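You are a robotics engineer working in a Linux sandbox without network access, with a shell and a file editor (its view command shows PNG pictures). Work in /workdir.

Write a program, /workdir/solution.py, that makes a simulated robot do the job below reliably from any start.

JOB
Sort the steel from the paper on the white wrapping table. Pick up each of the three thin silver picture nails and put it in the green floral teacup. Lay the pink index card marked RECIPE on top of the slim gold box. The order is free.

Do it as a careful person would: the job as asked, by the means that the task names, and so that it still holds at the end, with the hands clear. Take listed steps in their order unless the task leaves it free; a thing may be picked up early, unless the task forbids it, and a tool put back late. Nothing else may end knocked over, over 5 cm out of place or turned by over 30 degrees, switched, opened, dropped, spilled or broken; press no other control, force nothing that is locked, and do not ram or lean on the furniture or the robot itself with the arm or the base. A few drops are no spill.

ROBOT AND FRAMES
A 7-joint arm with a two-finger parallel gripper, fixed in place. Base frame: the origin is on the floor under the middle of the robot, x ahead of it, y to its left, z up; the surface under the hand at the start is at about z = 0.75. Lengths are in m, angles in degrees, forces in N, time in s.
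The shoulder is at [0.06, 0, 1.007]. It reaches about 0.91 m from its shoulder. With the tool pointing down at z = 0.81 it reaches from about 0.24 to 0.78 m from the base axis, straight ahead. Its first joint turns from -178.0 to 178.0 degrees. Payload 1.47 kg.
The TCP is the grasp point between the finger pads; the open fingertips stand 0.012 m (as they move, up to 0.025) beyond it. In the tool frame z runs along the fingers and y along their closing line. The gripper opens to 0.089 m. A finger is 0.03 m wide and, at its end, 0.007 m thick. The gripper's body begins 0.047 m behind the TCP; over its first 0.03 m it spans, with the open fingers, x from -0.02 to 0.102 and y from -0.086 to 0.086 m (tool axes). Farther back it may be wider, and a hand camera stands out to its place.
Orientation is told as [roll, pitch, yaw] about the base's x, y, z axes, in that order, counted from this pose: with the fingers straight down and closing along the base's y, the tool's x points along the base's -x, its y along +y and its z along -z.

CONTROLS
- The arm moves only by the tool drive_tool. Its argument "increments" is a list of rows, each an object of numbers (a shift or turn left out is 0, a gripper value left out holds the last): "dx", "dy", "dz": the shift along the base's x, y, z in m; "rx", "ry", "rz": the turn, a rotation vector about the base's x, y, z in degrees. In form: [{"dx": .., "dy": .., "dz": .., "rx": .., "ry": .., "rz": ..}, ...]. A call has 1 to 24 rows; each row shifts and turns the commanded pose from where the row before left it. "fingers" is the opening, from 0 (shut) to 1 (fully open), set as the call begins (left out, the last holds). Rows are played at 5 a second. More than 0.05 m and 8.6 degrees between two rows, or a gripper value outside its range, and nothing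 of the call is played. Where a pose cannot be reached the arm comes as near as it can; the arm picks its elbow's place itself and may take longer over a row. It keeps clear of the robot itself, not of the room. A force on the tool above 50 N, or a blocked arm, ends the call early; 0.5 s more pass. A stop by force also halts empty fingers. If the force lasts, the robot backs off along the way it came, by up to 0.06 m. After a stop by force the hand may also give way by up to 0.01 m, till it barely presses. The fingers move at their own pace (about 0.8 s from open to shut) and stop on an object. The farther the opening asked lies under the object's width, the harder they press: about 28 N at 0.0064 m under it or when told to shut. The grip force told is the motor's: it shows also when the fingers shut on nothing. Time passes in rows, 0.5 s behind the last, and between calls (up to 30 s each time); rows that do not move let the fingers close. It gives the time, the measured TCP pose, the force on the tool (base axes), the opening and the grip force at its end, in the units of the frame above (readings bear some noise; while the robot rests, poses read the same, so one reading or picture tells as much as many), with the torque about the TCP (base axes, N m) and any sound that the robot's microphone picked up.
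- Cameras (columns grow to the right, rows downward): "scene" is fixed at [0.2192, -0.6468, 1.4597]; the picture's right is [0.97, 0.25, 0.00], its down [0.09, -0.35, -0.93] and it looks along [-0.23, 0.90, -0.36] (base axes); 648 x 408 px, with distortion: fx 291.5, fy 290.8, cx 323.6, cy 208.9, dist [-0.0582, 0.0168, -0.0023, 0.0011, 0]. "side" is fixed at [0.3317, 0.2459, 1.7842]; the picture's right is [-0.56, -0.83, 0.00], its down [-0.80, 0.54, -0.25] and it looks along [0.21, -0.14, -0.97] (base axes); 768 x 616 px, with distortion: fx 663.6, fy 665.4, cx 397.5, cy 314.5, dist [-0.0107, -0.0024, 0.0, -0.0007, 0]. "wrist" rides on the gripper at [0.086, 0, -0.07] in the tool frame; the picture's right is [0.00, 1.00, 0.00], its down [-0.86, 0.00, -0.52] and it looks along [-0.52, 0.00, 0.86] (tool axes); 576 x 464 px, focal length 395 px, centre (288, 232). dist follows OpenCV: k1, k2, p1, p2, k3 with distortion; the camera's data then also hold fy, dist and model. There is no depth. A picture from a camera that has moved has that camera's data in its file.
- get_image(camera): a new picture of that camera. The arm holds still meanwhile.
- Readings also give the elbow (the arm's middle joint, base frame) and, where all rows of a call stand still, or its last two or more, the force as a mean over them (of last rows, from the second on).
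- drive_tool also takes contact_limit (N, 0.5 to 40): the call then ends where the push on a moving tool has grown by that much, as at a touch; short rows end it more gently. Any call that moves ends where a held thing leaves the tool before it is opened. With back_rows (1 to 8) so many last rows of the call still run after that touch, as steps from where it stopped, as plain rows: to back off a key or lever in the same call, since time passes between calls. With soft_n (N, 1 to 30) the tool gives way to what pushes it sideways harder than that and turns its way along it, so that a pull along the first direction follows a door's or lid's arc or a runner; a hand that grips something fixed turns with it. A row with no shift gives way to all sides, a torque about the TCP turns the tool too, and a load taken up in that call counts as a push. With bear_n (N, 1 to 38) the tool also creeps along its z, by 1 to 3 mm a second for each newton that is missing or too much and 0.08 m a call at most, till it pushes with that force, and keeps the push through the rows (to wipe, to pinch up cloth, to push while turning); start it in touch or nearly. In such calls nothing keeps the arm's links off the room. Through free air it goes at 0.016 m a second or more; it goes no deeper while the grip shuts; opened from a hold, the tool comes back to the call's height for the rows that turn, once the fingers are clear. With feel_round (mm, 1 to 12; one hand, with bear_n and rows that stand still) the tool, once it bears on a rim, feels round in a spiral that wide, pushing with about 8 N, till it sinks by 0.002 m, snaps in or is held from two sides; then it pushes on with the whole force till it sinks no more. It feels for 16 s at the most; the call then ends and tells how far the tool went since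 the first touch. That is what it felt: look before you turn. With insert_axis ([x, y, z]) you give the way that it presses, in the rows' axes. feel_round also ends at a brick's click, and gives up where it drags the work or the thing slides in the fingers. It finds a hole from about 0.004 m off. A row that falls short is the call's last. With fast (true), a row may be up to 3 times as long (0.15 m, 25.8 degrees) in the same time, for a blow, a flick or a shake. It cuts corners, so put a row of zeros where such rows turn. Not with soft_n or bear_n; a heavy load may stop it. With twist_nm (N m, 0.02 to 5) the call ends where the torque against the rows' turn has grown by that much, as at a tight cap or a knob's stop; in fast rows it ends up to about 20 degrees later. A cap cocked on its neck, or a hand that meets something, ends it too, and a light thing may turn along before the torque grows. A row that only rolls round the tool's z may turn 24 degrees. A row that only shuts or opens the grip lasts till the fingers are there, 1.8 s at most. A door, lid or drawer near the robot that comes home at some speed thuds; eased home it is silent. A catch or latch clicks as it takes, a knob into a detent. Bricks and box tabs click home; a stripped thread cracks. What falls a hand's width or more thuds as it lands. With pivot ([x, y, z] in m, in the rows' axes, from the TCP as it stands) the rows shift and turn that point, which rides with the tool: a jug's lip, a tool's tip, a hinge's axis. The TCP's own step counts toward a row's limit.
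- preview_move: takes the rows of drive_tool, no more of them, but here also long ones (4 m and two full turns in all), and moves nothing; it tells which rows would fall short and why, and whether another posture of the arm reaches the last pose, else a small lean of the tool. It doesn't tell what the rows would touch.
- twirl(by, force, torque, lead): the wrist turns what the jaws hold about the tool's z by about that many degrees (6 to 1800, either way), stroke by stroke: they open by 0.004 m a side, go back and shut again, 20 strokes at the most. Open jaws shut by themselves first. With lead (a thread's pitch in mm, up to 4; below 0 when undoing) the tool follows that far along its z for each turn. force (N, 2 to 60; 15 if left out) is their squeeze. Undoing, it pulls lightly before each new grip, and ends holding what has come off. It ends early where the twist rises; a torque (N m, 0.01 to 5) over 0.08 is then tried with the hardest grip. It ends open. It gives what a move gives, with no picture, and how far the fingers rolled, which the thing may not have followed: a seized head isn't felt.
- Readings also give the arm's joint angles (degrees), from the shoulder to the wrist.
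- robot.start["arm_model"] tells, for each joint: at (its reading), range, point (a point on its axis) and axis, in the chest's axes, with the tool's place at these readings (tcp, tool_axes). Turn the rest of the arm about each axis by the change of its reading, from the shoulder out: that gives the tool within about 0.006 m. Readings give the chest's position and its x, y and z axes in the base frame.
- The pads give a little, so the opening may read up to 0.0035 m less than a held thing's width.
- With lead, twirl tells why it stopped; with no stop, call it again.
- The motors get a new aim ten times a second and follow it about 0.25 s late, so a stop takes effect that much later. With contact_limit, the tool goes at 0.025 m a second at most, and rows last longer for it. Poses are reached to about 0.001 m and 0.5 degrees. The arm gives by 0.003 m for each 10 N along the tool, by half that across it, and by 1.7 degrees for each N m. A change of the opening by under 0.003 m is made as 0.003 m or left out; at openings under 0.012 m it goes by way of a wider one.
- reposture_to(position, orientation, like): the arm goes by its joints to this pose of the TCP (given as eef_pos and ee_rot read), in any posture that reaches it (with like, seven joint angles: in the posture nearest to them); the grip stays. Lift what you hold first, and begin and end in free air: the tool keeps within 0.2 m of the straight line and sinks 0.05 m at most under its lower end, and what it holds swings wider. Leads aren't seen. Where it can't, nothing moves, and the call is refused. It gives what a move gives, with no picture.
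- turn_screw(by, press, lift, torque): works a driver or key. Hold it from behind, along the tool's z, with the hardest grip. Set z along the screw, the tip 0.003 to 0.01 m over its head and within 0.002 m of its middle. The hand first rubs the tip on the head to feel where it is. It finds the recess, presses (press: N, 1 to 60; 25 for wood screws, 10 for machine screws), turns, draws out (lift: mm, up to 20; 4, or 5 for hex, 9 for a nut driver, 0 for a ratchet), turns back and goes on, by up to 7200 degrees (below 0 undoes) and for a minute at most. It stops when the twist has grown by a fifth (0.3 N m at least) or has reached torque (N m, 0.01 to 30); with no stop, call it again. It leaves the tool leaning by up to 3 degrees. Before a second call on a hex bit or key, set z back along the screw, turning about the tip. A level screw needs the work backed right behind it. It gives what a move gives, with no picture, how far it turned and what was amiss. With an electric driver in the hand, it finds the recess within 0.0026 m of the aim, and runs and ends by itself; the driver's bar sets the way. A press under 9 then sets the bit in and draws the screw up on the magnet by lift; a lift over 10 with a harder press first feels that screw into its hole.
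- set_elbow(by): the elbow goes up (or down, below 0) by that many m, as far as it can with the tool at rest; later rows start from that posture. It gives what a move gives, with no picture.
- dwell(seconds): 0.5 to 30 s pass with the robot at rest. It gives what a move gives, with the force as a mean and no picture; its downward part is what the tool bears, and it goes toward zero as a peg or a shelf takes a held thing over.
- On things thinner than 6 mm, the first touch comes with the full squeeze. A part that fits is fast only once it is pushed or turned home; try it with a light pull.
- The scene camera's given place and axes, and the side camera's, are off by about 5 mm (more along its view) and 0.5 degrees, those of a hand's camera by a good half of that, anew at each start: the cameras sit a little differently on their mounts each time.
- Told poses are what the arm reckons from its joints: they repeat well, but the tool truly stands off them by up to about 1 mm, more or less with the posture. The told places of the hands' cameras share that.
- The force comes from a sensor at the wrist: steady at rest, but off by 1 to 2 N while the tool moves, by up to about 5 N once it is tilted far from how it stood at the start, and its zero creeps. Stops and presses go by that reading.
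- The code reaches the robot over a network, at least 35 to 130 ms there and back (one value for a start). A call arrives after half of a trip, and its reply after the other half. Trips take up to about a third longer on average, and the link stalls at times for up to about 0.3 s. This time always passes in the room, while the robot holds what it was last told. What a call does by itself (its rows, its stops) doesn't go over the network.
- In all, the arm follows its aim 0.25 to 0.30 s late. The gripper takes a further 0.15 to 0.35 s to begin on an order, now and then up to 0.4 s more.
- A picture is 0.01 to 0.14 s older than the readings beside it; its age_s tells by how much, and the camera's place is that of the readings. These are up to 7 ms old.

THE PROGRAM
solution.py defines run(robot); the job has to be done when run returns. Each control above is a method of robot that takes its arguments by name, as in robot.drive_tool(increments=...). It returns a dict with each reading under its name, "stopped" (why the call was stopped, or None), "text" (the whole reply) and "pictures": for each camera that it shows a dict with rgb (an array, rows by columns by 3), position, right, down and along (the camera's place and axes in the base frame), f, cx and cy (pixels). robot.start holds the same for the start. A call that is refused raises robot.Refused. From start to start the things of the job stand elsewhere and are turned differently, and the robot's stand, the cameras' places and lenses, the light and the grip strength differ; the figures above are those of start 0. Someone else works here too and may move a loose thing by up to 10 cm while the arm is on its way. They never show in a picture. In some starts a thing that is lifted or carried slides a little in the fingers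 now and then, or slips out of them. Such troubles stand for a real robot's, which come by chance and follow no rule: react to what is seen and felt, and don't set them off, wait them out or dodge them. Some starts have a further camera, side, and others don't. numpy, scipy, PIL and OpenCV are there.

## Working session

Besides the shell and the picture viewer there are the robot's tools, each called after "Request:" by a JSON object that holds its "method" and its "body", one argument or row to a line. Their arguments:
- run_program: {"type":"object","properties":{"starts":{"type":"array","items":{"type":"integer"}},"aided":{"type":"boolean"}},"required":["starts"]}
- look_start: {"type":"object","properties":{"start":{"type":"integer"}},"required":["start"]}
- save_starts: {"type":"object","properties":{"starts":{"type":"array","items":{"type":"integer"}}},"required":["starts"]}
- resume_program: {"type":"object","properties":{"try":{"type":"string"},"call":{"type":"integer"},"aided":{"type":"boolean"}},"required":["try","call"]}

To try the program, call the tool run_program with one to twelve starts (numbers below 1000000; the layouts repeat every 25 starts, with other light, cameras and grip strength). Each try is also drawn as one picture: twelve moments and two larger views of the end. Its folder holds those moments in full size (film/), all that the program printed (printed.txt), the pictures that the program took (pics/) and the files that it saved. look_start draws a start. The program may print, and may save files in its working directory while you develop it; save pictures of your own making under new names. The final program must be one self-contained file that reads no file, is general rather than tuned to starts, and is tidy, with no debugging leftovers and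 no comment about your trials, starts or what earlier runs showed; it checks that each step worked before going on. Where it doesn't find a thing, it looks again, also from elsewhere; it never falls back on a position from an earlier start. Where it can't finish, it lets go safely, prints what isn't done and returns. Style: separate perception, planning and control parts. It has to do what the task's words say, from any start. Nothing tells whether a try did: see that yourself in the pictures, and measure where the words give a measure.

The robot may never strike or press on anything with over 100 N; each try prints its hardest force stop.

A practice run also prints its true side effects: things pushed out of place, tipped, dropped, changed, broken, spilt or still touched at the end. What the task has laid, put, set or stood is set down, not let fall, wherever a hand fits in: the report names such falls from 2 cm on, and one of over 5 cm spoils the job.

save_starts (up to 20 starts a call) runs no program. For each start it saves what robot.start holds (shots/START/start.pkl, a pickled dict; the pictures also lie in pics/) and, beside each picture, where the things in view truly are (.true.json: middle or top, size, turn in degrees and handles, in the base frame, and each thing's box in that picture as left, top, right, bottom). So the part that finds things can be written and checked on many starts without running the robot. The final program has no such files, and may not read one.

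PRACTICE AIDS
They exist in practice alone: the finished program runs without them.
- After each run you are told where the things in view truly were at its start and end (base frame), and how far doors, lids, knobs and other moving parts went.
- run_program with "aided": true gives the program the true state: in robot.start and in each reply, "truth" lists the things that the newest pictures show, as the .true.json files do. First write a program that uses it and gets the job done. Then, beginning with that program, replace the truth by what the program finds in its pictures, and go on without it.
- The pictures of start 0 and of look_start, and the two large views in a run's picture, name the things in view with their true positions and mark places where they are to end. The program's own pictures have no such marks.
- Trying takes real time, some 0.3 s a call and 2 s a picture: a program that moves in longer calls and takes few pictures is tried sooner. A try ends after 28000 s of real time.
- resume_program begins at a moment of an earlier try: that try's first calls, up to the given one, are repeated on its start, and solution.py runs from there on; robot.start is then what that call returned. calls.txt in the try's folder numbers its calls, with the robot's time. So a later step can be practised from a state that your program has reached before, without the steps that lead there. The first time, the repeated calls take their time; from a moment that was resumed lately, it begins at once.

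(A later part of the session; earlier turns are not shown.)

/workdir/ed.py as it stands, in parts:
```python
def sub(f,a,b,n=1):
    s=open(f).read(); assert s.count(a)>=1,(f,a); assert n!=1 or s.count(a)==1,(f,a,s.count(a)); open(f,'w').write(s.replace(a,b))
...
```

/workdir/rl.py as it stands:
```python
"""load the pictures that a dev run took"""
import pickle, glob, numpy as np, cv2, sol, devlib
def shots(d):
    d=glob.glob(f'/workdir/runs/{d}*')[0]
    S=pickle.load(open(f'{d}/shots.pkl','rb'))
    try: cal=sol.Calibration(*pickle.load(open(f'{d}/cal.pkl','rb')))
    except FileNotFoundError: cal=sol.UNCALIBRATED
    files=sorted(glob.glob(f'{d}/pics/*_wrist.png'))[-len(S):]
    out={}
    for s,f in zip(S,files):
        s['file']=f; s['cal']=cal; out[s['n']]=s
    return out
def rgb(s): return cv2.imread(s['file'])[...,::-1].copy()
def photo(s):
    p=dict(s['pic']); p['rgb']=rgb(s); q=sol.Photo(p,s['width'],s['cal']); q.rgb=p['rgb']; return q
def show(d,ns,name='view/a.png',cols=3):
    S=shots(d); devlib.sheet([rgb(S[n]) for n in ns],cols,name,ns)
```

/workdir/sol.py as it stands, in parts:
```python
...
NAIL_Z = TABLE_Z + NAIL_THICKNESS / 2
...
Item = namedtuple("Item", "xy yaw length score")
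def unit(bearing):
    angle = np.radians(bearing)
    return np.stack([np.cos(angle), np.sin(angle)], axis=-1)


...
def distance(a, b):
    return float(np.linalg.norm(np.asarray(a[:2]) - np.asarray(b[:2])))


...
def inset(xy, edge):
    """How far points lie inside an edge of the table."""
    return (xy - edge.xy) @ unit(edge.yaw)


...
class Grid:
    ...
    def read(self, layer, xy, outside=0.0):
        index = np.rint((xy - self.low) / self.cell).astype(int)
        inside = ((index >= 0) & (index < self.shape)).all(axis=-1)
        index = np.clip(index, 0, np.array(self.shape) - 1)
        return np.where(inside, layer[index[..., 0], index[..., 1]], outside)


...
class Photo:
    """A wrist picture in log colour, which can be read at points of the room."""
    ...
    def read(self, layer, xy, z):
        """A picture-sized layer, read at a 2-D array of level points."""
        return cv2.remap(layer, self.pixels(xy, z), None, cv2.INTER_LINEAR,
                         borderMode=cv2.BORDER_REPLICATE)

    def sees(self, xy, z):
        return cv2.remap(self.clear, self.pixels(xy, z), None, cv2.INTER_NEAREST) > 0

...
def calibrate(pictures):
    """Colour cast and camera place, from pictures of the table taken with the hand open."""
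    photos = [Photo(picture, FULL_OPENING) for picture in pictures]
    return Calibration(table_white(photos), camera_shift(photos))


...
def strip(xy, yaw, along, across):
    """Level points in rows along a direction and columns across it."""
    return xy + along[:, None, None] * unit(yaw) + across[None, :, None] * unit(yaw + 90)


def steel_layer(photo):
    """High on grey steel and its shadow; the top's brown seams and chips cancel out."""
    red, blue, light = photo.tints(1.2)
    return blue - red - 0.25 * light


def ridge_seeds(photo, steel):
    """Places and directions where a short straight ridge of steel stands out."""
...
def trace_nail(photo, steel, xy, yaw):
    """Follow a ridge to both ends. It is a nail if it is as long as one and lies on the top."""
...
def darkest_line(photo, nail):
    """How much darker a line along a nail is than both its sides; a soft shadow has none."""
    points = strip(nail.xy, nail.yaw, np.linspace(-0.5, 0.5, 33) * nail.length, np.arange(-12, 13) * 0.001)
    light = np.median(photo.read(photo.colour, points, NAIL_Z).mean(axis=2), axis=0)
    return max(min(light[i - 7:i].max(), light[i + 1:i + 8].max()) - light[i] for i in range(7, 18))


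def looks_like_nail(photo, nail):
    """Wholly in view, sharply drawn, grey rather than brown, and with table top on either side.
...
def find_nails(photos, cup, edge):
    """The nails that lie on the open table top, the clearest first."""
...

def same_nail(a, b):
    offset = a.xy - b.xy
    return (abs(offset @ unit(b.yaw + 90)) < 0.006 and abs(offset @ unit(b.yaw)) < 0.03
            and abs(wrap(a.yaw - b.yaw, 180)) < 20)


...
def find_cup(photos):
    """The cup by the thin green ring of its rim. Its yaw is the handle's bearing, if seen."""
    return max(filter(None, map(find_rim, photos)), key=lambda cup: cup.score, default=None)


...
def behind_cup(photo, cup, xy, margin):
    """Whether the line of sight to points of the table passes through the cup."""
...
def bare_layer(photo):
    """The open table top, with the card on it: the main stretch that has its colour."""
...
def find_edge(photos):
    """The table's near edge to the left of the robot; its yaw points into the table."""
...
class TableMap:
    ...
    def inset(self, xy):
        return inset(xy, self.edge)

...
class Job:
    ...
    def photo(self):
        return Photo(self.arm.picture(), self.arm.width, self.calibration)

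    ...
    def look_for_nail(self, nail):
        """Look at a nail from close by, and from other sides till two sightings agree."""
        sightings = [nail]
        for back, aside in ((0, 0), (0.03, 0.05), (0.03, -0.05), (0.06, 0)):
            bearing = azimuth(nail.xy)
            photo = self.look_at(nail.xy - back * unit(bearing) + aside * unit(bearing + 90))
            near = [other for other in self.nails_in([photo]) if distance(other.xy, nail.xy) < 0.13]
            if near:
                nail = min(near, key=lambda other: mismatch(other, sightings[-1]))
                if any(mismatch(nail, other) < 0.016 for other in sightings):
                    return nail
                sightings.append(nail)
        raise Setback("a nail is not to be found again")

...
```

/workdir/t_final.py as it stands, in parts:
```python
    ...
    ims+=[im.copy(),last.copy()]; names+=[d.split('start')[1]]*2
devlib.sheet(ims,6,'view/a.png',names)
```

```bash
cd /workdir && cat > t_2024.py <<'EOF'
import json, cv2, numpy as np, glob, importlib, sys
import sol as S
def load(f):
    d=json.load(open(f.replace('.png','.json')))
    d=dict(d); d['rgb']=cv2.imread(f)[...,::-1].copy()
    return d
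R='runs/020_start2024/pics/'
fs=sorted(glob.glob(R+'*_wrist.png'))
print(json.load(open(fs[1].replace('.png','.json'))))
pics=[load(f) for f in fs[1:9]]
cal=S.calibrate(pics)
photos=[S.Photo(p,S.FULL_OPENING,cal) for p in pics]
edge=S.find_edge(photos); cup=S.find_cup(photos)
print('cup',cup)
for n in S.find_nails(photos,cup,edge): print('survey',np.round(n.xy,3),round(n.yaw),round(n.length,3),round(n.score,3))
tgt=np.array([.445,.36])
for f in fs[9:]:
    p=S.Photo(load(f),S.FULL_OPENING,cal)
    if p.position[2]<0.95 or not p.sees(tgt[None,None],S.NAIL_Z).all(): continue
    steel=S.steel_layer(p); bare=S.bare_layer(p)
    out=[]
    for xy,yaw in S.ridge_seeds(p,steel):
        if S.distance(xy,tgt)<0.04:
            n=S.trace_nail(p,steel,xy,yaw)
            out.append((np.round(xy,3).tolist(),yaw,round(p.read(bare,xy[None,None],S.NAIL_Z).item(),1),n and (np.round(n.xy,3).tolist(),round(n.yaw),round(n.length,3),round(float(n.score),3),S.looks_like_nail(p,n),round(float(S.darkest_line(p,n)),3))))
    print(f[-13:-10],np.round(p.position,2),out)
EOF
python3 t_2024.py
```

```text
{'position': [0.2089, 0.3161, 1.1302], 'right': [0.9069, -0.4213, 0.0038], 'down': [-0.4213, -0.9069, 0.0009], 'along': [0.0032, -0.0025, -1.0], 'f': 394.7, 'cx': 288.0, 'cy': 232.0, 'age_s': 0.017}
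cup Item(xy=array([0.40318113, 0.22808533]), yaw=np.float64(280.0), length=0.078, score=np.float64(0.059316232800483704))
survey [0.35  0.352] 11 0.042 0.111
survey [0.515 0.256] -58 0.076 0.106
survey [0.448 0.359] 12 0.052 0.095
025 [0.34 0.34 1.02] [([0.456, 0.361], np.float64(9.0), 1.0, ([0.448, 0.359], 11, np.float64(0.054), 0.094, True, 0.611))]
034 [0.39 0.22 1.02] [([0.439, 0.356], np.float64(18.0), 1.0, ([0.448, 0.358], 13, np.float64(0.052), 0.106, True, 0.55)), ([0.452, 0.359], np.float64(9.0), 1.0, ([0.448, 0.358], 13, np.float64(0.052), 0.105, True, 0.536))]
044 [0.39 0.22 1.02] [([0.445, 0.357], np.float64(9.0), 1.0, ([0.448, 0.358], 12, np.float64(0.053), 0.108, True, 0.53))]
047 [0.44 0.35 1.02] [([0.456, 0.362], np.float64(18.0), 1.0, None)]
049 [0.45 0.27 1.02] [([0.438, 0.357], np.float64(18.0), 1.0, ([0.448, 0.357], 12, np.float64(0.054), 0.074, True, 0.532)), ([0.457, 0.36], np.float64(18.0), 1.0, None)]
051 [0.5  0.25 1.02] [([0.442, 0.356], np.float64(9.0), 1.0, ([0.448, 0.357], 12, np.float64(0.054), 0.075, True, 0.517))]
054 [0.26 0.29 1.11] [([0.452, 0.361], np.float64(9.0), 1.0, ([0.448, 0.36], 12, np.float64(0.052), 0.092, True, 0.648))]
056 [0.39 0.11 1.11] [([0.457, 0.36], np.float64(9.0), 1.0, ([0.447, 0.357], 11, np.float64(0.054), 0.083, True, 0.499))]
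074 [0.51 0.43 1.11] [([0.445, 0.36], np.float64(18.0), 1.0, None)]
077 [0.44 0.35 1.02] [([0.458, 0.363], np.float64(18.0), 1.0, None)]
079 [0.45 0.28 1.02] [([0.441, 0.358], np.float64(18.0), 1.0, None)]
081 [0.5  0.25 1.02] [([0.441, 0.354], np.float64(9.0), 1.0, ([0.449, 0.357], 13, np.float64(0.054), 0.073, True, 0.522))]
086 [0.34 0.22 1.09] [([0.44, 0.357], np.float64(9.0), 1.0, ([0.449, 0.359], 12, np.float64(0.052), 0.101, False, 0.465))]
098 [0.56 0.37 1.09] [([0.441, 0.357], np.float64(18.0), 1.0, None), ([0.459, 0.362], np.float64(18.0), 1.0, None)]
103 [0.5  0.25 1.02] [([0.454, 0.358], np.float64(9.0), 1.0, ([0.449, 0.357], 11, np.float64(0.056), 0.073, True, 0.537))]
112 [0.39 0.22 1.02] [([0.448, 0.358], np.float64(18.0), 1.0, ([0.448, 0.358], 13, np.float64(0.052), 0.111, True, 0.515))]
124 [0.39 0.22 1.02] [([0.45, 0.359], np.float64(9.0), 1.0, ([0.447, 0.358], 12, np.float64(0.052), 0.113, True, 0.542))]
126 [0.21 0.32 1.13] [([0.444, 0.36], np.float64(18.0), 1.0, ([0.449, 0.361], 12, np.float64(0.052), 0.092, True, 0.497))]
128 [0.37 0.16 1.13] [([0.451, 0.36], np.float64(9.0), 1.0, ([0.448, 0.359], 12, np.float64(0.052), 0.095, True, 0.502))]
143 [0.42 0.5  1.13] [([0.452, 0.362], np.float64(9.0), 1.0, None)]
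146 [0.44 0.35 1.02] [([0.455, 0.362], np.float64(9.0), 1.0, None)]
148 [0.38 0.36 1.02] [([0.44, 0.359], np.float64(9.0), 1.0, ([0.448, 0.359], 12, np.float64(0.053), 0.077, True, 0.427)), ([0.455, 0.362], np.float64(18.0), 1.0, None)]
156 [0.39 0.22 1.02] []
166 [0.39 0.22 1.02] []
168 [0.26 0.29 1.11] []
170 [0.39 0.11 1.11] []
188 [0.51 0.43 1.11] []
```

```bash
cd /workdir && cat > t_2024b.py <<'EOF'
exec(open('t_2024.py').read().split("tgt=np")[0].replace("print(json.load(open(fs[1].replace('.png','.json'))))",""))
np.set_printoptions(linewidth=220,precision=2,suppress=True)
tiles=[]
for no in ('047','077','079','146','044','148'):
    pic=load(R+no+'_wrist.png'); p=S.Photo(pic,S.FULL_OPENING,cal)
    steel=S.steel_layer(p)
    along, across = np.arange(-100, 101) * 0.001, np.arange(-11, 12) * 0.001
    core, flanks = np.abs(across) < 0.0035, (across < -0.0075, across > 0.0075)
    xy,yaw=np.array([.448,.359]),12
    patch = p.read(steel, S.strip(xy, yaw, along, across), S.NAIL_Z)
    ground = np.maximum(*(patch[:, flank].mean(axis=1) for flank in flanks))
    ridge = S.ndimage.gaussian_filter1d(patch[:, core].mean(axis=1) - ground, 1.5)
    print(no,(ridge[60:141:3]*100).round().astype(int))
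    g=S.strip(xy,yaw,np.arange(-140,141)*0.0005,np.arange(-50,51)*0.0005)
    a=p.read(pic['rgb'],g,S.NAIL_Z); b=np.uint8(np.clip(128+p.read(steel,g,S.NAIL_Z)*500,0,255))
    tiles+=[a,np.dstack([b]*3)]
im=np.hstack(tiles); cv2.imwrite('view/a.png',cv2.resize(im,None,fx=1.2,fy=1.2)[...,::-1])
EOF
python3 t_2024b.py
```

```text
cup Item(xy=array([0.40318113, 0.22808533]), yaw=np.float64(280.0), length=0.078, score=np.float64(0.059316232800483704))
survey [0.35  0.352] 11 0.042 0.111
survey [0.515 0.256] -58 0.076 0.106
survey [0.448 0.359] 12 0.052 0.095
047 [ 0  0 -1  0  2  5  6  6  6  6  5  6  6  5  6  6  6  6  5  4  5  7  5  2  1  0  0]
077 [ 0  0  0  0  2  5  5  6  7  6  6  6  6  7  6  6  6  6  6  6  6  6  4  2  1 -1 -1]
079 [ 0  0 -1  0  2  6  9 11 11 10  8  9  8  8  7  8  7  8  7  7  9  8  4  2  0  0  0]
146 [ 0  0  0  0  2  5  6  6  6  6  6  6  6  7  6  6  7  7  7  6  6  7  5  2  0  0 -1]
044 [ 0  0  0  1  3  8 10 12 12 11 10 11 13 11  8  9 12 12 11 11 11  9  5  2  1  1  1]
148 [ 0  0  0  0  2  5  6  7  7  6  7  8  8  8  7  7  8  8  8  9  9  9  6  2  0 -1  0]
```

View /workdir/view/a.png

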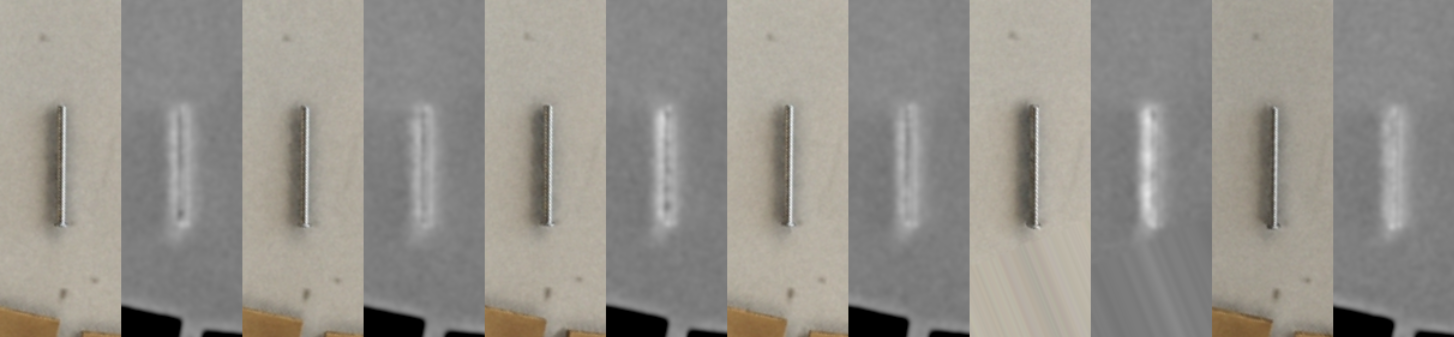

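```bash
cd /workdir && cat > t_2024c.py <<'EOF'
exec(open('t_2024.py').read().split("tgt=np")[0].replace("print(json.load(open(fs[1].replace('.png','.json'))))",""))
np.set_printoptions(linewidth=250,precision=3,suppress=True)
for no,xy,yaw in (('047',[.456,.362],18),('077',[.458,.363],18),('146',[.455,.362],9)):
    p=S.Photo(load(R+no+'_wrist.png'),S.FULL_OPENING,cal); steel=S.steel_layer(p); xy=np.array(xy)
    along, across = np.arange(-100, 101) * 0.001, np.arange(-11, 12) * 0.001
    core, flanks = np.abs(across) < 0.0035, (across < -0.0075, across > 0.0075)
    for _ in range(3):
        patch = p.read(steel, S.strip(xy, yaw, along, across), S.NAIL_Z)
        ground = np.maximum(*(patch[:, flank].mean(axis=1) for flank in flanks))
        ridge = S.ndimage.gaussian_filter1d(patch[:, core].mean(axis=1) - ground, 1.5)
        strength = np.median(ridge[np.abs(along) < 0.015])
        gain = np.clip(ridge / max(strength, 0.01), 0, 1) - 0.45
        first, last = 100 - np.argmax(np.cumsum(gain[100::-1])), 100 + np.argmax(np.cumsum(gain[100:]))
        span = slice(first, last + 1)
        print(no,xy,round(yaw,1),first,last,(ridge[60::5]*100).round().astype(int))
        weight = np.maximum(patch[span] - ground[span, None] - strength / 3, 0) * (np.abs(across) < 0.007)
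        mass = weight.sum(axis=1) + 1e-6
        slope, shift = np.polyfit(along[span], weight @ across / mass, 1, w=np.sqrt(mass))
        middle = along[span].mean()
        xy = xy + middle * S.unit(yaw) + (shift + slope * middle) * S.unit(yaw + 90)
        yaw += np.degrees(np.arctan(slope))
EOF
python3 t_2024c.py; cat t_cands.py | head -60; cat build.sh ed.py; ls shots | wc -l; ls runs | wc -l
```

```text
cup Item(xy=array([0.40318113, 0.22808533]), yaw=np.float64(280.0), length=0.078, score=np.float64(0.059316232800483704))
survey [0.35  0.352] 11 0.042 0.111
survey [0.515 0.256] -58 0.076 0.106
survey [0.448 0.359] 12 0.052 0.095
047 [0.456 0.362] 18 65 116 [  0   3   5   6   5   6   6   6   6   6   4   4   0   0   0   0   0   0  -2   1   2  -6 -27 -36 -44 -47 -50 -52 -50]
047 [0.447 0.359] 13.6 74 200 [ 0  0  0  4  6  6  5  6  5  6  6  6  4  7  2  0 -1  0  0 -1 -1 -5 26 49 50 47 38 21  8]
047 [0.483 0.368] 13.1 35 167 [  6   6   6   6   5   6   4   1   0  -1   0   0  -1  -1  -2  40  49  49  46  37  22   7  -7 -15 -17 -19 -23 -27 -29]
077 [0.458 0.363] 18 63 114 [  1   4   6   6   6   6   7   6   6   6   5   2  -1   0   0   0   0   0   0  -1   1 -18 -31 -39 -44 -48 -49 -51 -49]
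077 [0.447 0.359] 13.4 74 200 [ 0  0  0  4  6  7  6  6  7  6  6  6  7  6  2  0  0  0  0  0 -1 -7 26 47 49 49 42 30 16]
077 [0.483 0.368] 13.0 35 168 [  7   7   6   6   6   6   4   1  -1  -1   0   0  -1  -1  -3  41  48  49  49  40  28  10  -4 -10 -14 -18 -21 -24 -27]
146 [0.455 0.362] 9 68 120 [  0   1   3   4   5   5   6   6   7   7   6   7   3   0  -1   0   0   0  -1 -14 -24 -10  -4   5  16  23  30  35  37]
146 [0.449 0.36 ] 11.1 72 126 [  0   0   2   5   6   6   6   7   6   6   7   7   6   4   1  -1   0   0   0  -2  -6 -20   6  18  27  37  42  46  48]
146 [0.448 0.359] 12.0 73 200 [  0   0   1   5   6   6   6   6   6   6   7   7   6   5   1  -1   0   0   0  -2  -1 -16  17  32  38  44  47  47  42]
"""cache traced candidates of all open-hand pictures, with truth"""
import rl,sol,numpy as np,cv2,glob,pickle,sys,os
from sol import *
from multiprocessing import Pool
def one(d):
    name=os.path.basename(d); S=rl.shots(name); out=[]; tr=[]
    box=None
    for n,s in S.items():
        for t in s['truth'] or []:
            if 'gold' in t['name'] and box is None: box=t['centre']
    edge=Item(np.array([box[0]-.56,0]),0,0,0)
    for n,s in S.items():
        if s['width']<.08 or s['pos'][2]<.87 or n>330: continue
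        p=rl.photo(s); T=s['truth'] or []
        nails=[t for t in T if 'nail' in t['name'] and t['centre'][2]<.754]
        cup=[t for t in T if 'cup' in t['name']]
        cup=Item(np.array(cup[0]['centre'][:2])-.014*unit(cup[0]['yaw']),0,0,0) if cup else None
        steel,bare=steel_layer(p),bare_layer(p)
        vis=[]
        for t in nails:
            pts=strip(np.array(t['centre'][:2]),t['yaw'],np.linspace(-.5,.5,21)*(t['size'][0]+.012),np.arange(-5,6)*.001)
            if p.sees(pts,NAIL_Z).all() and not behind_cup(p,cup,np.array(t['centre'][:2]),.014): vis.append(t); tr.append((name,n,tuple(t['centre']),t['size'][0],s['pos'][2]))
        for xy,yaw in ridge_seeds(p,steel):
            if p.read(bare,xy[None,None],NAIL_Z).item()<.5 or inset(xy,edge)<.012: continue
            c=trace_nail(p,steel,xy,yaw)
            if not c or behind_cup(p,cup,c.xy,.014): continue
            m=[t for t in nails if same_nail(c,Item(np.array(t['centre'][:2]),t['yaw'],0,0))]
            pts=strip(c.xy,c.yaw,np.linspace(-.5,.5,41)*(c.length+.008),np.arange(-18,19)*.001)
            out.append(dict(run=name,n=n,c=tuple(c),true=m[0] if m else None,vis=bool(m and m[0] in vis),col=p.read(p.colour,pts,NAIL_Z),sees=p.sees(pts,NAIL_Z),ok=looks_like_nail(p,c),z=s['pos'][2],
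               crop=p.read(p.rgb,strip(c.xy,c.yaw,np.arange(-50,51)*.001,np.arange(-18,19)*.001),NAIL_Z)))
    return out,tr
if __name__=='__main__':
    cv2.setNumThreads(1)
    D=sorted(glob.glob('runs/015_*')+glob.glob('runs/016_*')+glob.glob('runs/018_*'))
    with Pool(2) as p: R=p.map(one,D,1)
    pickle.dump((sum((r[0] for r in R),[]),sum((r[1] for r in R),[])),open('cands.pkl','wb'))
#!/bin/bash
cd /workdir; python3 - <<'P'
import glob
open('sol.py','w').write("\n\n\n".join(open(f).read().strip("\n") for f in sorted(glob.glob('src/[a-z]_*.py')))+"\n")
P
def sub(f,a,b,n=1):
    s=open(f).read(); assert s.count(a)>=1,(f,a); assert n!=1 or s.count(a)==1,(f,a,s.count(a)); open(f,'w').write(s.replace(a,b))
def between(f,a,b,new):
    s=open(f).read(); i=s.index(a); j=s.index(b,i+len(a)) if b else len(s); open(f,'w').write(s[:i]+new+s[j:])
A,B,C,D,T,F,G,H=[f'src/{x}.py' for x in 'a_common b_photo c_nails d_things e_table f_plan g_control h_job'.split()]
25
83
```

```bash
cd /workdir && cat rl.py && cat t_tune2.py | head -50 && nproc && ls runs && ls runs/018_start166 runs/018_start166/pics | head -30; ls shots/0 shots/0/pics
```

```text
"""load the pictures that a dev run took"""
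import pickle, glob, numpy as np, cv2, sol, devlib
def shots(d):
    d=glob.glob(f'/workdir/runs/{d}*')[0]
    S=pickle.load(open(f'{d}/shots.pkl','rb'))
    try: cal=sol.Calibration(*pickle.load(open(f'{d}/cal.pkl','rb')))
    except FileNotFoundError: cal=sol.UNCALIBRATED
    files=sorted(glob.glob(f'{d}/pics/*_wrist.png'))[-len(S):]
    out={}
    for s,f in zip(S,files):
        s['file']=f; s['cal']=cal; out[s['n']]=s
    return out
def rgb(s): return cv2.imread(s['file'])[...,::-1].copy()
def photo(s):
    p=dict(s['pic']); p['rgb']=rgb(s); q=sol.Photo(p,s['width'],s['cal']); q.rgb=p['rgb']; return q
def show(d,ns,name='view/a.png',cols=3):
    S=shots(d); devlib.sheet([rgb(S[n]) for n in ns],cols,name,ns)
import pickle,numpy as np,devlib,cv2,collections
from scipy import ndimage
C,TR=pickle.load(open('cands.pkl','rb'))
print(len(C),len(TR))
def feats(c):
    col=c['col']; g=col[4:-4].mean(axis=2)
    prof=np.median(g,axis=0)
    core=prof[11:26]
    # darkest line against the brighter neighbours 5 mm off, both sides
    valley=max(min(prof[i-7:i].max(),prof[i+1:i+8].max())-prof[i] for i in range(13,24))
    rows=np.array([max(min(r[i-7:i].max(),r[i+1:i+8].max())-r[i] for i in range(13,24)) for r in ndimage.uniform_filter1d(g,3,axis=0)])
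    return dict(valley=valley,v20=np.percentile(rows,20),score=c['c'][3],len=c['c'][2])
ok=lambda c:c['ok'] and c['c'][3]>.024
T=[c for c in C if c['vis'] and ok(c)]
best={}
for c in T:
    k=(c['run'],c['n'],tuple(c['true']['centre'])); s=c['c'][3]*min(c['c'][2],.042)
    if k not in best or s>best[k][0]: best[k]=(s,c)
T=[c for _,c in best.values()]
miss=[x for x in TR if x[:3] not in best]; print('miss',len(miss),[(m[0][-3:],m[1],m[3],round(m[4],2)) for m in miss])
for k in feats(T[0]): print(k,np.percentile([feats(c)[k] for c in T],[0,.5,1,2,5,50,95,100]).round(3))
F=list({(c['run'],c['n'],tuple(np.round(c['c'][0],2))):c for c in C if not c['true'] and ok(c)}.values())
for c in F: print(c['run'][-3:],c['n'],np.round(c['c'][0],3),{k:round(float(v),3) for k,v in feats(c).items()})
W=sorted(T,key=lambda c:feats(c)['valley'])[:16]
devlib.sheet([cv2.resize(c['crop'],None,fx=3,fy=3) for c in F+W],16,'view/a.png',[f"F{c['run'][-3:]}" for c in F]+[f"{c['run'][-3:]} {feats(c)['valley']:.2f}" for c in W])
2
003_start10
004_start10
005_start10
006_start10
007_start10
008_start10
009_start6
010_start6
011_start25
011_start26
011_start32
011_start34
011_start39
011_start43
011_start44
011_start45
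011_start46
011_start48
012_start100
012_start109
013_start109
014_start100
015_start125
015_start126
015_start127
015_start128
015_start129
015_start130
015_start131
015_start132
015_start133
015_start134
015_start135
015_start136
016_start137
016_start138
016_start139
016_start140
016_start141
016_start142
016_start143
016_start144
016_start145
016_start146
016_start147
016_start148
017_start143
018_start149
018_start155
018_start157
018_start158
018_start161
018_start165
018_start166
018_start168
018_start170
018_start171
018_start172
018_start193
019_start1000
019_start1001
019_start1002
019_start1003
019_start1004
019_start1006
019_start1009
019_start1010
019_start1012
019_start1013
019_start1014
019_start1017
020_start2005
020_start2007
020_start2008
020_start2011
020_start2015
020_start2016
020_start2018
020_start2019
020_start2020
020_start2021
020_start2023
020_start2024
runs/018_start166:
cal.pkl
calls.txt
film
film.png
log.txt
pics
printed.txt
shots.pkl
solution.py

runs/018_start166/pics:
000_scene.json
000_scene.png
000_side.json
000_side.png
000_wrist.json
000_wrist.png
003_wrist.json
003_wrist.png
006_wrist.json
006_wrist.png
008_wrist.json
008_wrist.png
010_wrist.json
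010_wrist.png
014_wrist.json
014_wrist.png
016_wrist.json
016_wrist.png
shots/0:
pics
start.pkl

shots/0/pics:
000_scene.json
000_scene.png
000_scene.true.json
000_side.json
000_side.png
000_side.true.json
000_wrist.json
000_wrist.png
000_wrist.true.json
```

```bash
cd /workdir && cat > t_var.py <<'EOF'
"""compare trace variants on all open-hand pictures with truth"""
import rl,sol,numpy as np,cv2,glob,pickle,sys,os,inspect
from sol import *
from multiprocessing import Pool
src=inspect.getsource(sol.trace_nail)
def variant(a,b):
    assert a in src; g=dict(vars(sol)); g['run_end']=run_end; exec(src.replace(a,b),g); return g['trace_nail']
def run_end(gain,drop):
    total=np.cumsum(gain); broken=np.logical_or.accumulate(np.maximum.accumulate(total)-total>drop)
    return np.argmax(total[~broken])
E="first, last = 100 - np.argmax(np.cumsum(gain[100::-1])), 100 + np.argmax(np.cumsum(gain[100:]))"
G="        strength = np.median(ridge[np.abs(along) < 0.015])\n"
V=dict(old=sol.trace_nail,
  gap5=variant(E,"first, last = 100 - run_end(gain[100::-1],5), 100 + run_end(gain[100:],5)"),
  tags=variant(G,"        ridge[ground < np.median(ground[np.abs(along) < 0.015]) - 0.12] = 0\n"+G))
def one(d):
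    name=os.path.basename(d); S=rl.shots(name); res={k:dict(hit=set(),false=[]) for k in V}; tr=set()
    box=None
    for n,s in S.items():
        for t in s['truth'] or []:
            if 'gold' in t['name'] and box is None: box=t['centre']
    edge=Item(np.array([box[0]-.56,0]),0,0,0)
    for n,s in S.items():
        if s['width']<.08 or s['pos'][2]<.87 or n>330: continue
        p=rl.photo(s); T=s['truth'] or []
        nails=[t for t in T if 'nail' in t['name'] and t['centre'][2]<.754]
        cup=[t for t in T if 'cup' in t['name']]
        cup=Item(np.array(cup[0]['centre'][:2])-.014*unit(cup[0]['yaw']),0,0,0) if cup else None
        steel,bare=steel_layer(p),bare_layer(p)
        for t in nails:
            pts=strip(np.array(t['centre'][:2]),t['yaw'],np.linspace(-.5,.5,21)*(t['size'][0]+.012),np.arange(-5,6)*.001)
            if p.sees(pts,NAIL_Z).all() and not behind_cup(p,cup,np.array(t['centre'][:2]),.014): tr.add((name,n,t['size'][0]))
        for xy,yaw in ridge_seeds(p,steel):
            if p.read(bare,xy[None,None],NAIL_Z).item()<.5 or inset(xy,edge)<.012: continue
            for k,f in V.items():
                c=f(p,steel,xy,yaw)
                if not (c and c.score>.027 and looks_like_nail(p,c)) or behind_cup(p,cup,c.xy,.014): continue
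                m=[t for t in nails if same_nail(c,Item(np.array(t['centre'][:2]),t['yaw'],0,0))]
                if m: res[k]['hit'].add((name,n,m[0]['size'][0]))
                else: res[k]['false'].append((name,n,tuple(np.round(c.xy,2).tolist())))
    return res,tr
if __name__=='__main__':
    cv2.setNumThreads(1)
    D=sorted(glob.glob('runs/015_*')+glob.glob('runs/016_*')+glob.glob('runs/018_*'))
    with Pool(2) as p: R=p.map(one,D,1)
    tr=set().union(*(r[1] for r in R)); print('visible',len(tr))
    for k in V:
        hit=set().union(*(r[0][k]['hit'] for r in R)); false=set(sum((r[0][k]['false'] for r in R),[]))
        print(k,'missed',len(tr-hit),sorted((a[-3:],b,c) for a,b,c in tr-hit)); print('   false',len(false),sorted((a[-3:],b,c) for a,b,c in false))
EOF
time python3 t_var.py
```

```text
visible 457
old missed 9 [('128', 21, 0.075), ('128', 39, 0.075), ('140', 5, 0.042), ('140', 181, 0.042), ('140', 258, 0.042), ('148', 36, 0.05), ('149', 18, 0.05), ('165', 5, 0.042), ('166', 14, 0.042)]
   false 3 [('157', 86, (0.8, -0.08)), ('165', 5, (0.29, 0.4)), ('165', 87, (0.83, -0.02))]
gap5 missed 8 [('128', 21, 0.075), ('128', 39, 0.075), ('140', 5, 0.042), ('140', 181, 0.042), ('140', 258, 0.042), ('148', 36, 0.05), ('165', 5, 0.042), ('166', 14, 0.042)]
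   false 7 [('157', 86, (0.8, -0.08)), ('157', 97, (0.79, -0.28)), ('157', 97, (0.79, -0.27)), ('157', 105, (0.79, -0.27)), ('165', 5, (0.29, 0.4)), ('165', 87, (0.83, -0.02)), ('165', 108, (0.76, -0.13))]
tags missed 8 [('128', 21, 0.075), ('128', 39, 0.075), ('140', 5, 0.042), ('140', 181, 0.042), ('140', 258, 0.042), ('148', 36, 0.05), ('165', 5, 0.042), ('166', 14, 0.042)]
   false 1 [('165', 5, (0.29, 0.4))]
real	2m42.829s
user	5m14.299s
sys	0m1.678s
```

```bash
cd /workdir && python3 - <<'EOF'
from ed import *
sub(C,"""    core, flanks = np.abs(across) < 0.0035, (across < -0.0075, across > 0.0075)
""","""    core, flanks = np.abs(across) < 0.0035, (across < -0.0075, across > 0.0075)
    central = np.abs(along) < 0.015
""")
sub(C,"""        strength = np.median(ridge[np.abs(along) < 0.015])
""","""        between_brown_things = ground < np.median(ground[central]) - 0.12
        ridge[between_brown_things] = 0
        strength = np.median(ridge[central])
""")
sub(C,'''def same_nail(a, b):''','''def could_be(a, b):
    """Whether two sightings can be of one nail: in its old place, or moved and of its old length."""
    shift = distance(a.xy, b.xy)
    return shift < 0.03 or (shift < 0.13 and abs(a.length - b.length) < 0.015)


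def same_nail(a, b):''')
sub(H,"if distance(other.xy, nail.xy) < 0.13]","if could_be(other, nail)]")
EOF
./build.sh && diff final_v1.py sol.py; python3 lint.py; python3 t_2024.py | grep -E "^(047|049|074|077|079|098|143|146|148)" | cut -c1-170; cp sol.py solution.py; cp sol.py final_v2.py
```

```text
305a306
>     central = np.abs(along) < 0.015
310c311,313
<         strength = np.median(ridge[np.abs(along) < 0.015])
---
>         between_brown_things = ground < np.median(ground[central]) - 0.12
>         ridge[between_brown_things] = 0
>         strength = np.median(ridge[central])
376a380,385
> def could_be(a, b):
>     """Whether two sightings can be of one nail: in its old place, or moved and of its old length."""
>     shift = distance(a.xy, b.xy)
>     return shift < 0.03 or (shift < 0.13 and abs(a.length - b.length) < 0.015)
> 
> 
1242c1251
<             near = [other for other in self.nails_in([photo]) if distance(other.xy, nail.xy) < 0.13]
---
>             near = [other for other in self.nails_in([photo]) if could_be(other, nail)]
lines 1501 over110 0
[]
047 [0.44 0.35 1.02] [([0.456, 0.362], np.float64(18.0), 1.0, ([0.449, 0.359], 12, np.float64(0.055), 0.058, True, 0.458))]
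049 [0.45 0.27 1.02] [([0.438, 0.357], np.float64(18.0), 1.0, ([0.448, 0.357], 12, np.float64(0.054), 0.074, True, 0.532)), ([0.457, 0.36], np.float64(18.0), 1.0, ([0.448
074 [0.51 0.43 1.11] [([0.445, 0.36], np.float64(18.0), 1.0, ([0.449, 0.36], 12, np.float64(0.051), 0.074, True, 0.466))]
077 [0.44 0.35 1.02] [([0.458, 0.363], np.float64(18.0), 1.0, ([0.448, 0.359], 13, np.float64(0.054), 0.06, True, 0.459))]
079 [0.45 0.28 1.02] [([0.441, 0.358], np.float64(18.0), 1.0, ([0.448, 0.358], 13, np.float64(0.053), 0.075, True, 0.518))]
098 [0.56 0.37 1.09] [([0.441, 0.357], np.float64(18.0), 1.0, ([0.449, 0.359], 13, np.float64(0.052), 0.072, True, 0.448)), ([0.459, 0.362], np.float64(18.0), 1.0, ([0.44
143 [0.42 0.5  1.13] [([0.452, 0.362], np.float64(9.0), 1.0, ([0.449, 0.361], 11, np.float64(0.054), 0.07, True, 0.459))]
146 [0.44 0.35 1.02] [([0.455, 0.362], np.float64(9.0), 1.0, ([0.448, 0.359], 12, np.float64(0.055), 0.063, True, 0.441))]
148 [0.38 0.36 1.02] [([0.44, 0.359], np.float64(9.0), 1.0, ([0.448, 0.359], 12, np.float64(0.053), 0.077, True, 0.427)), ([0.455, 0.362], np.float64(18.0), 1.0, ([0.448,
```

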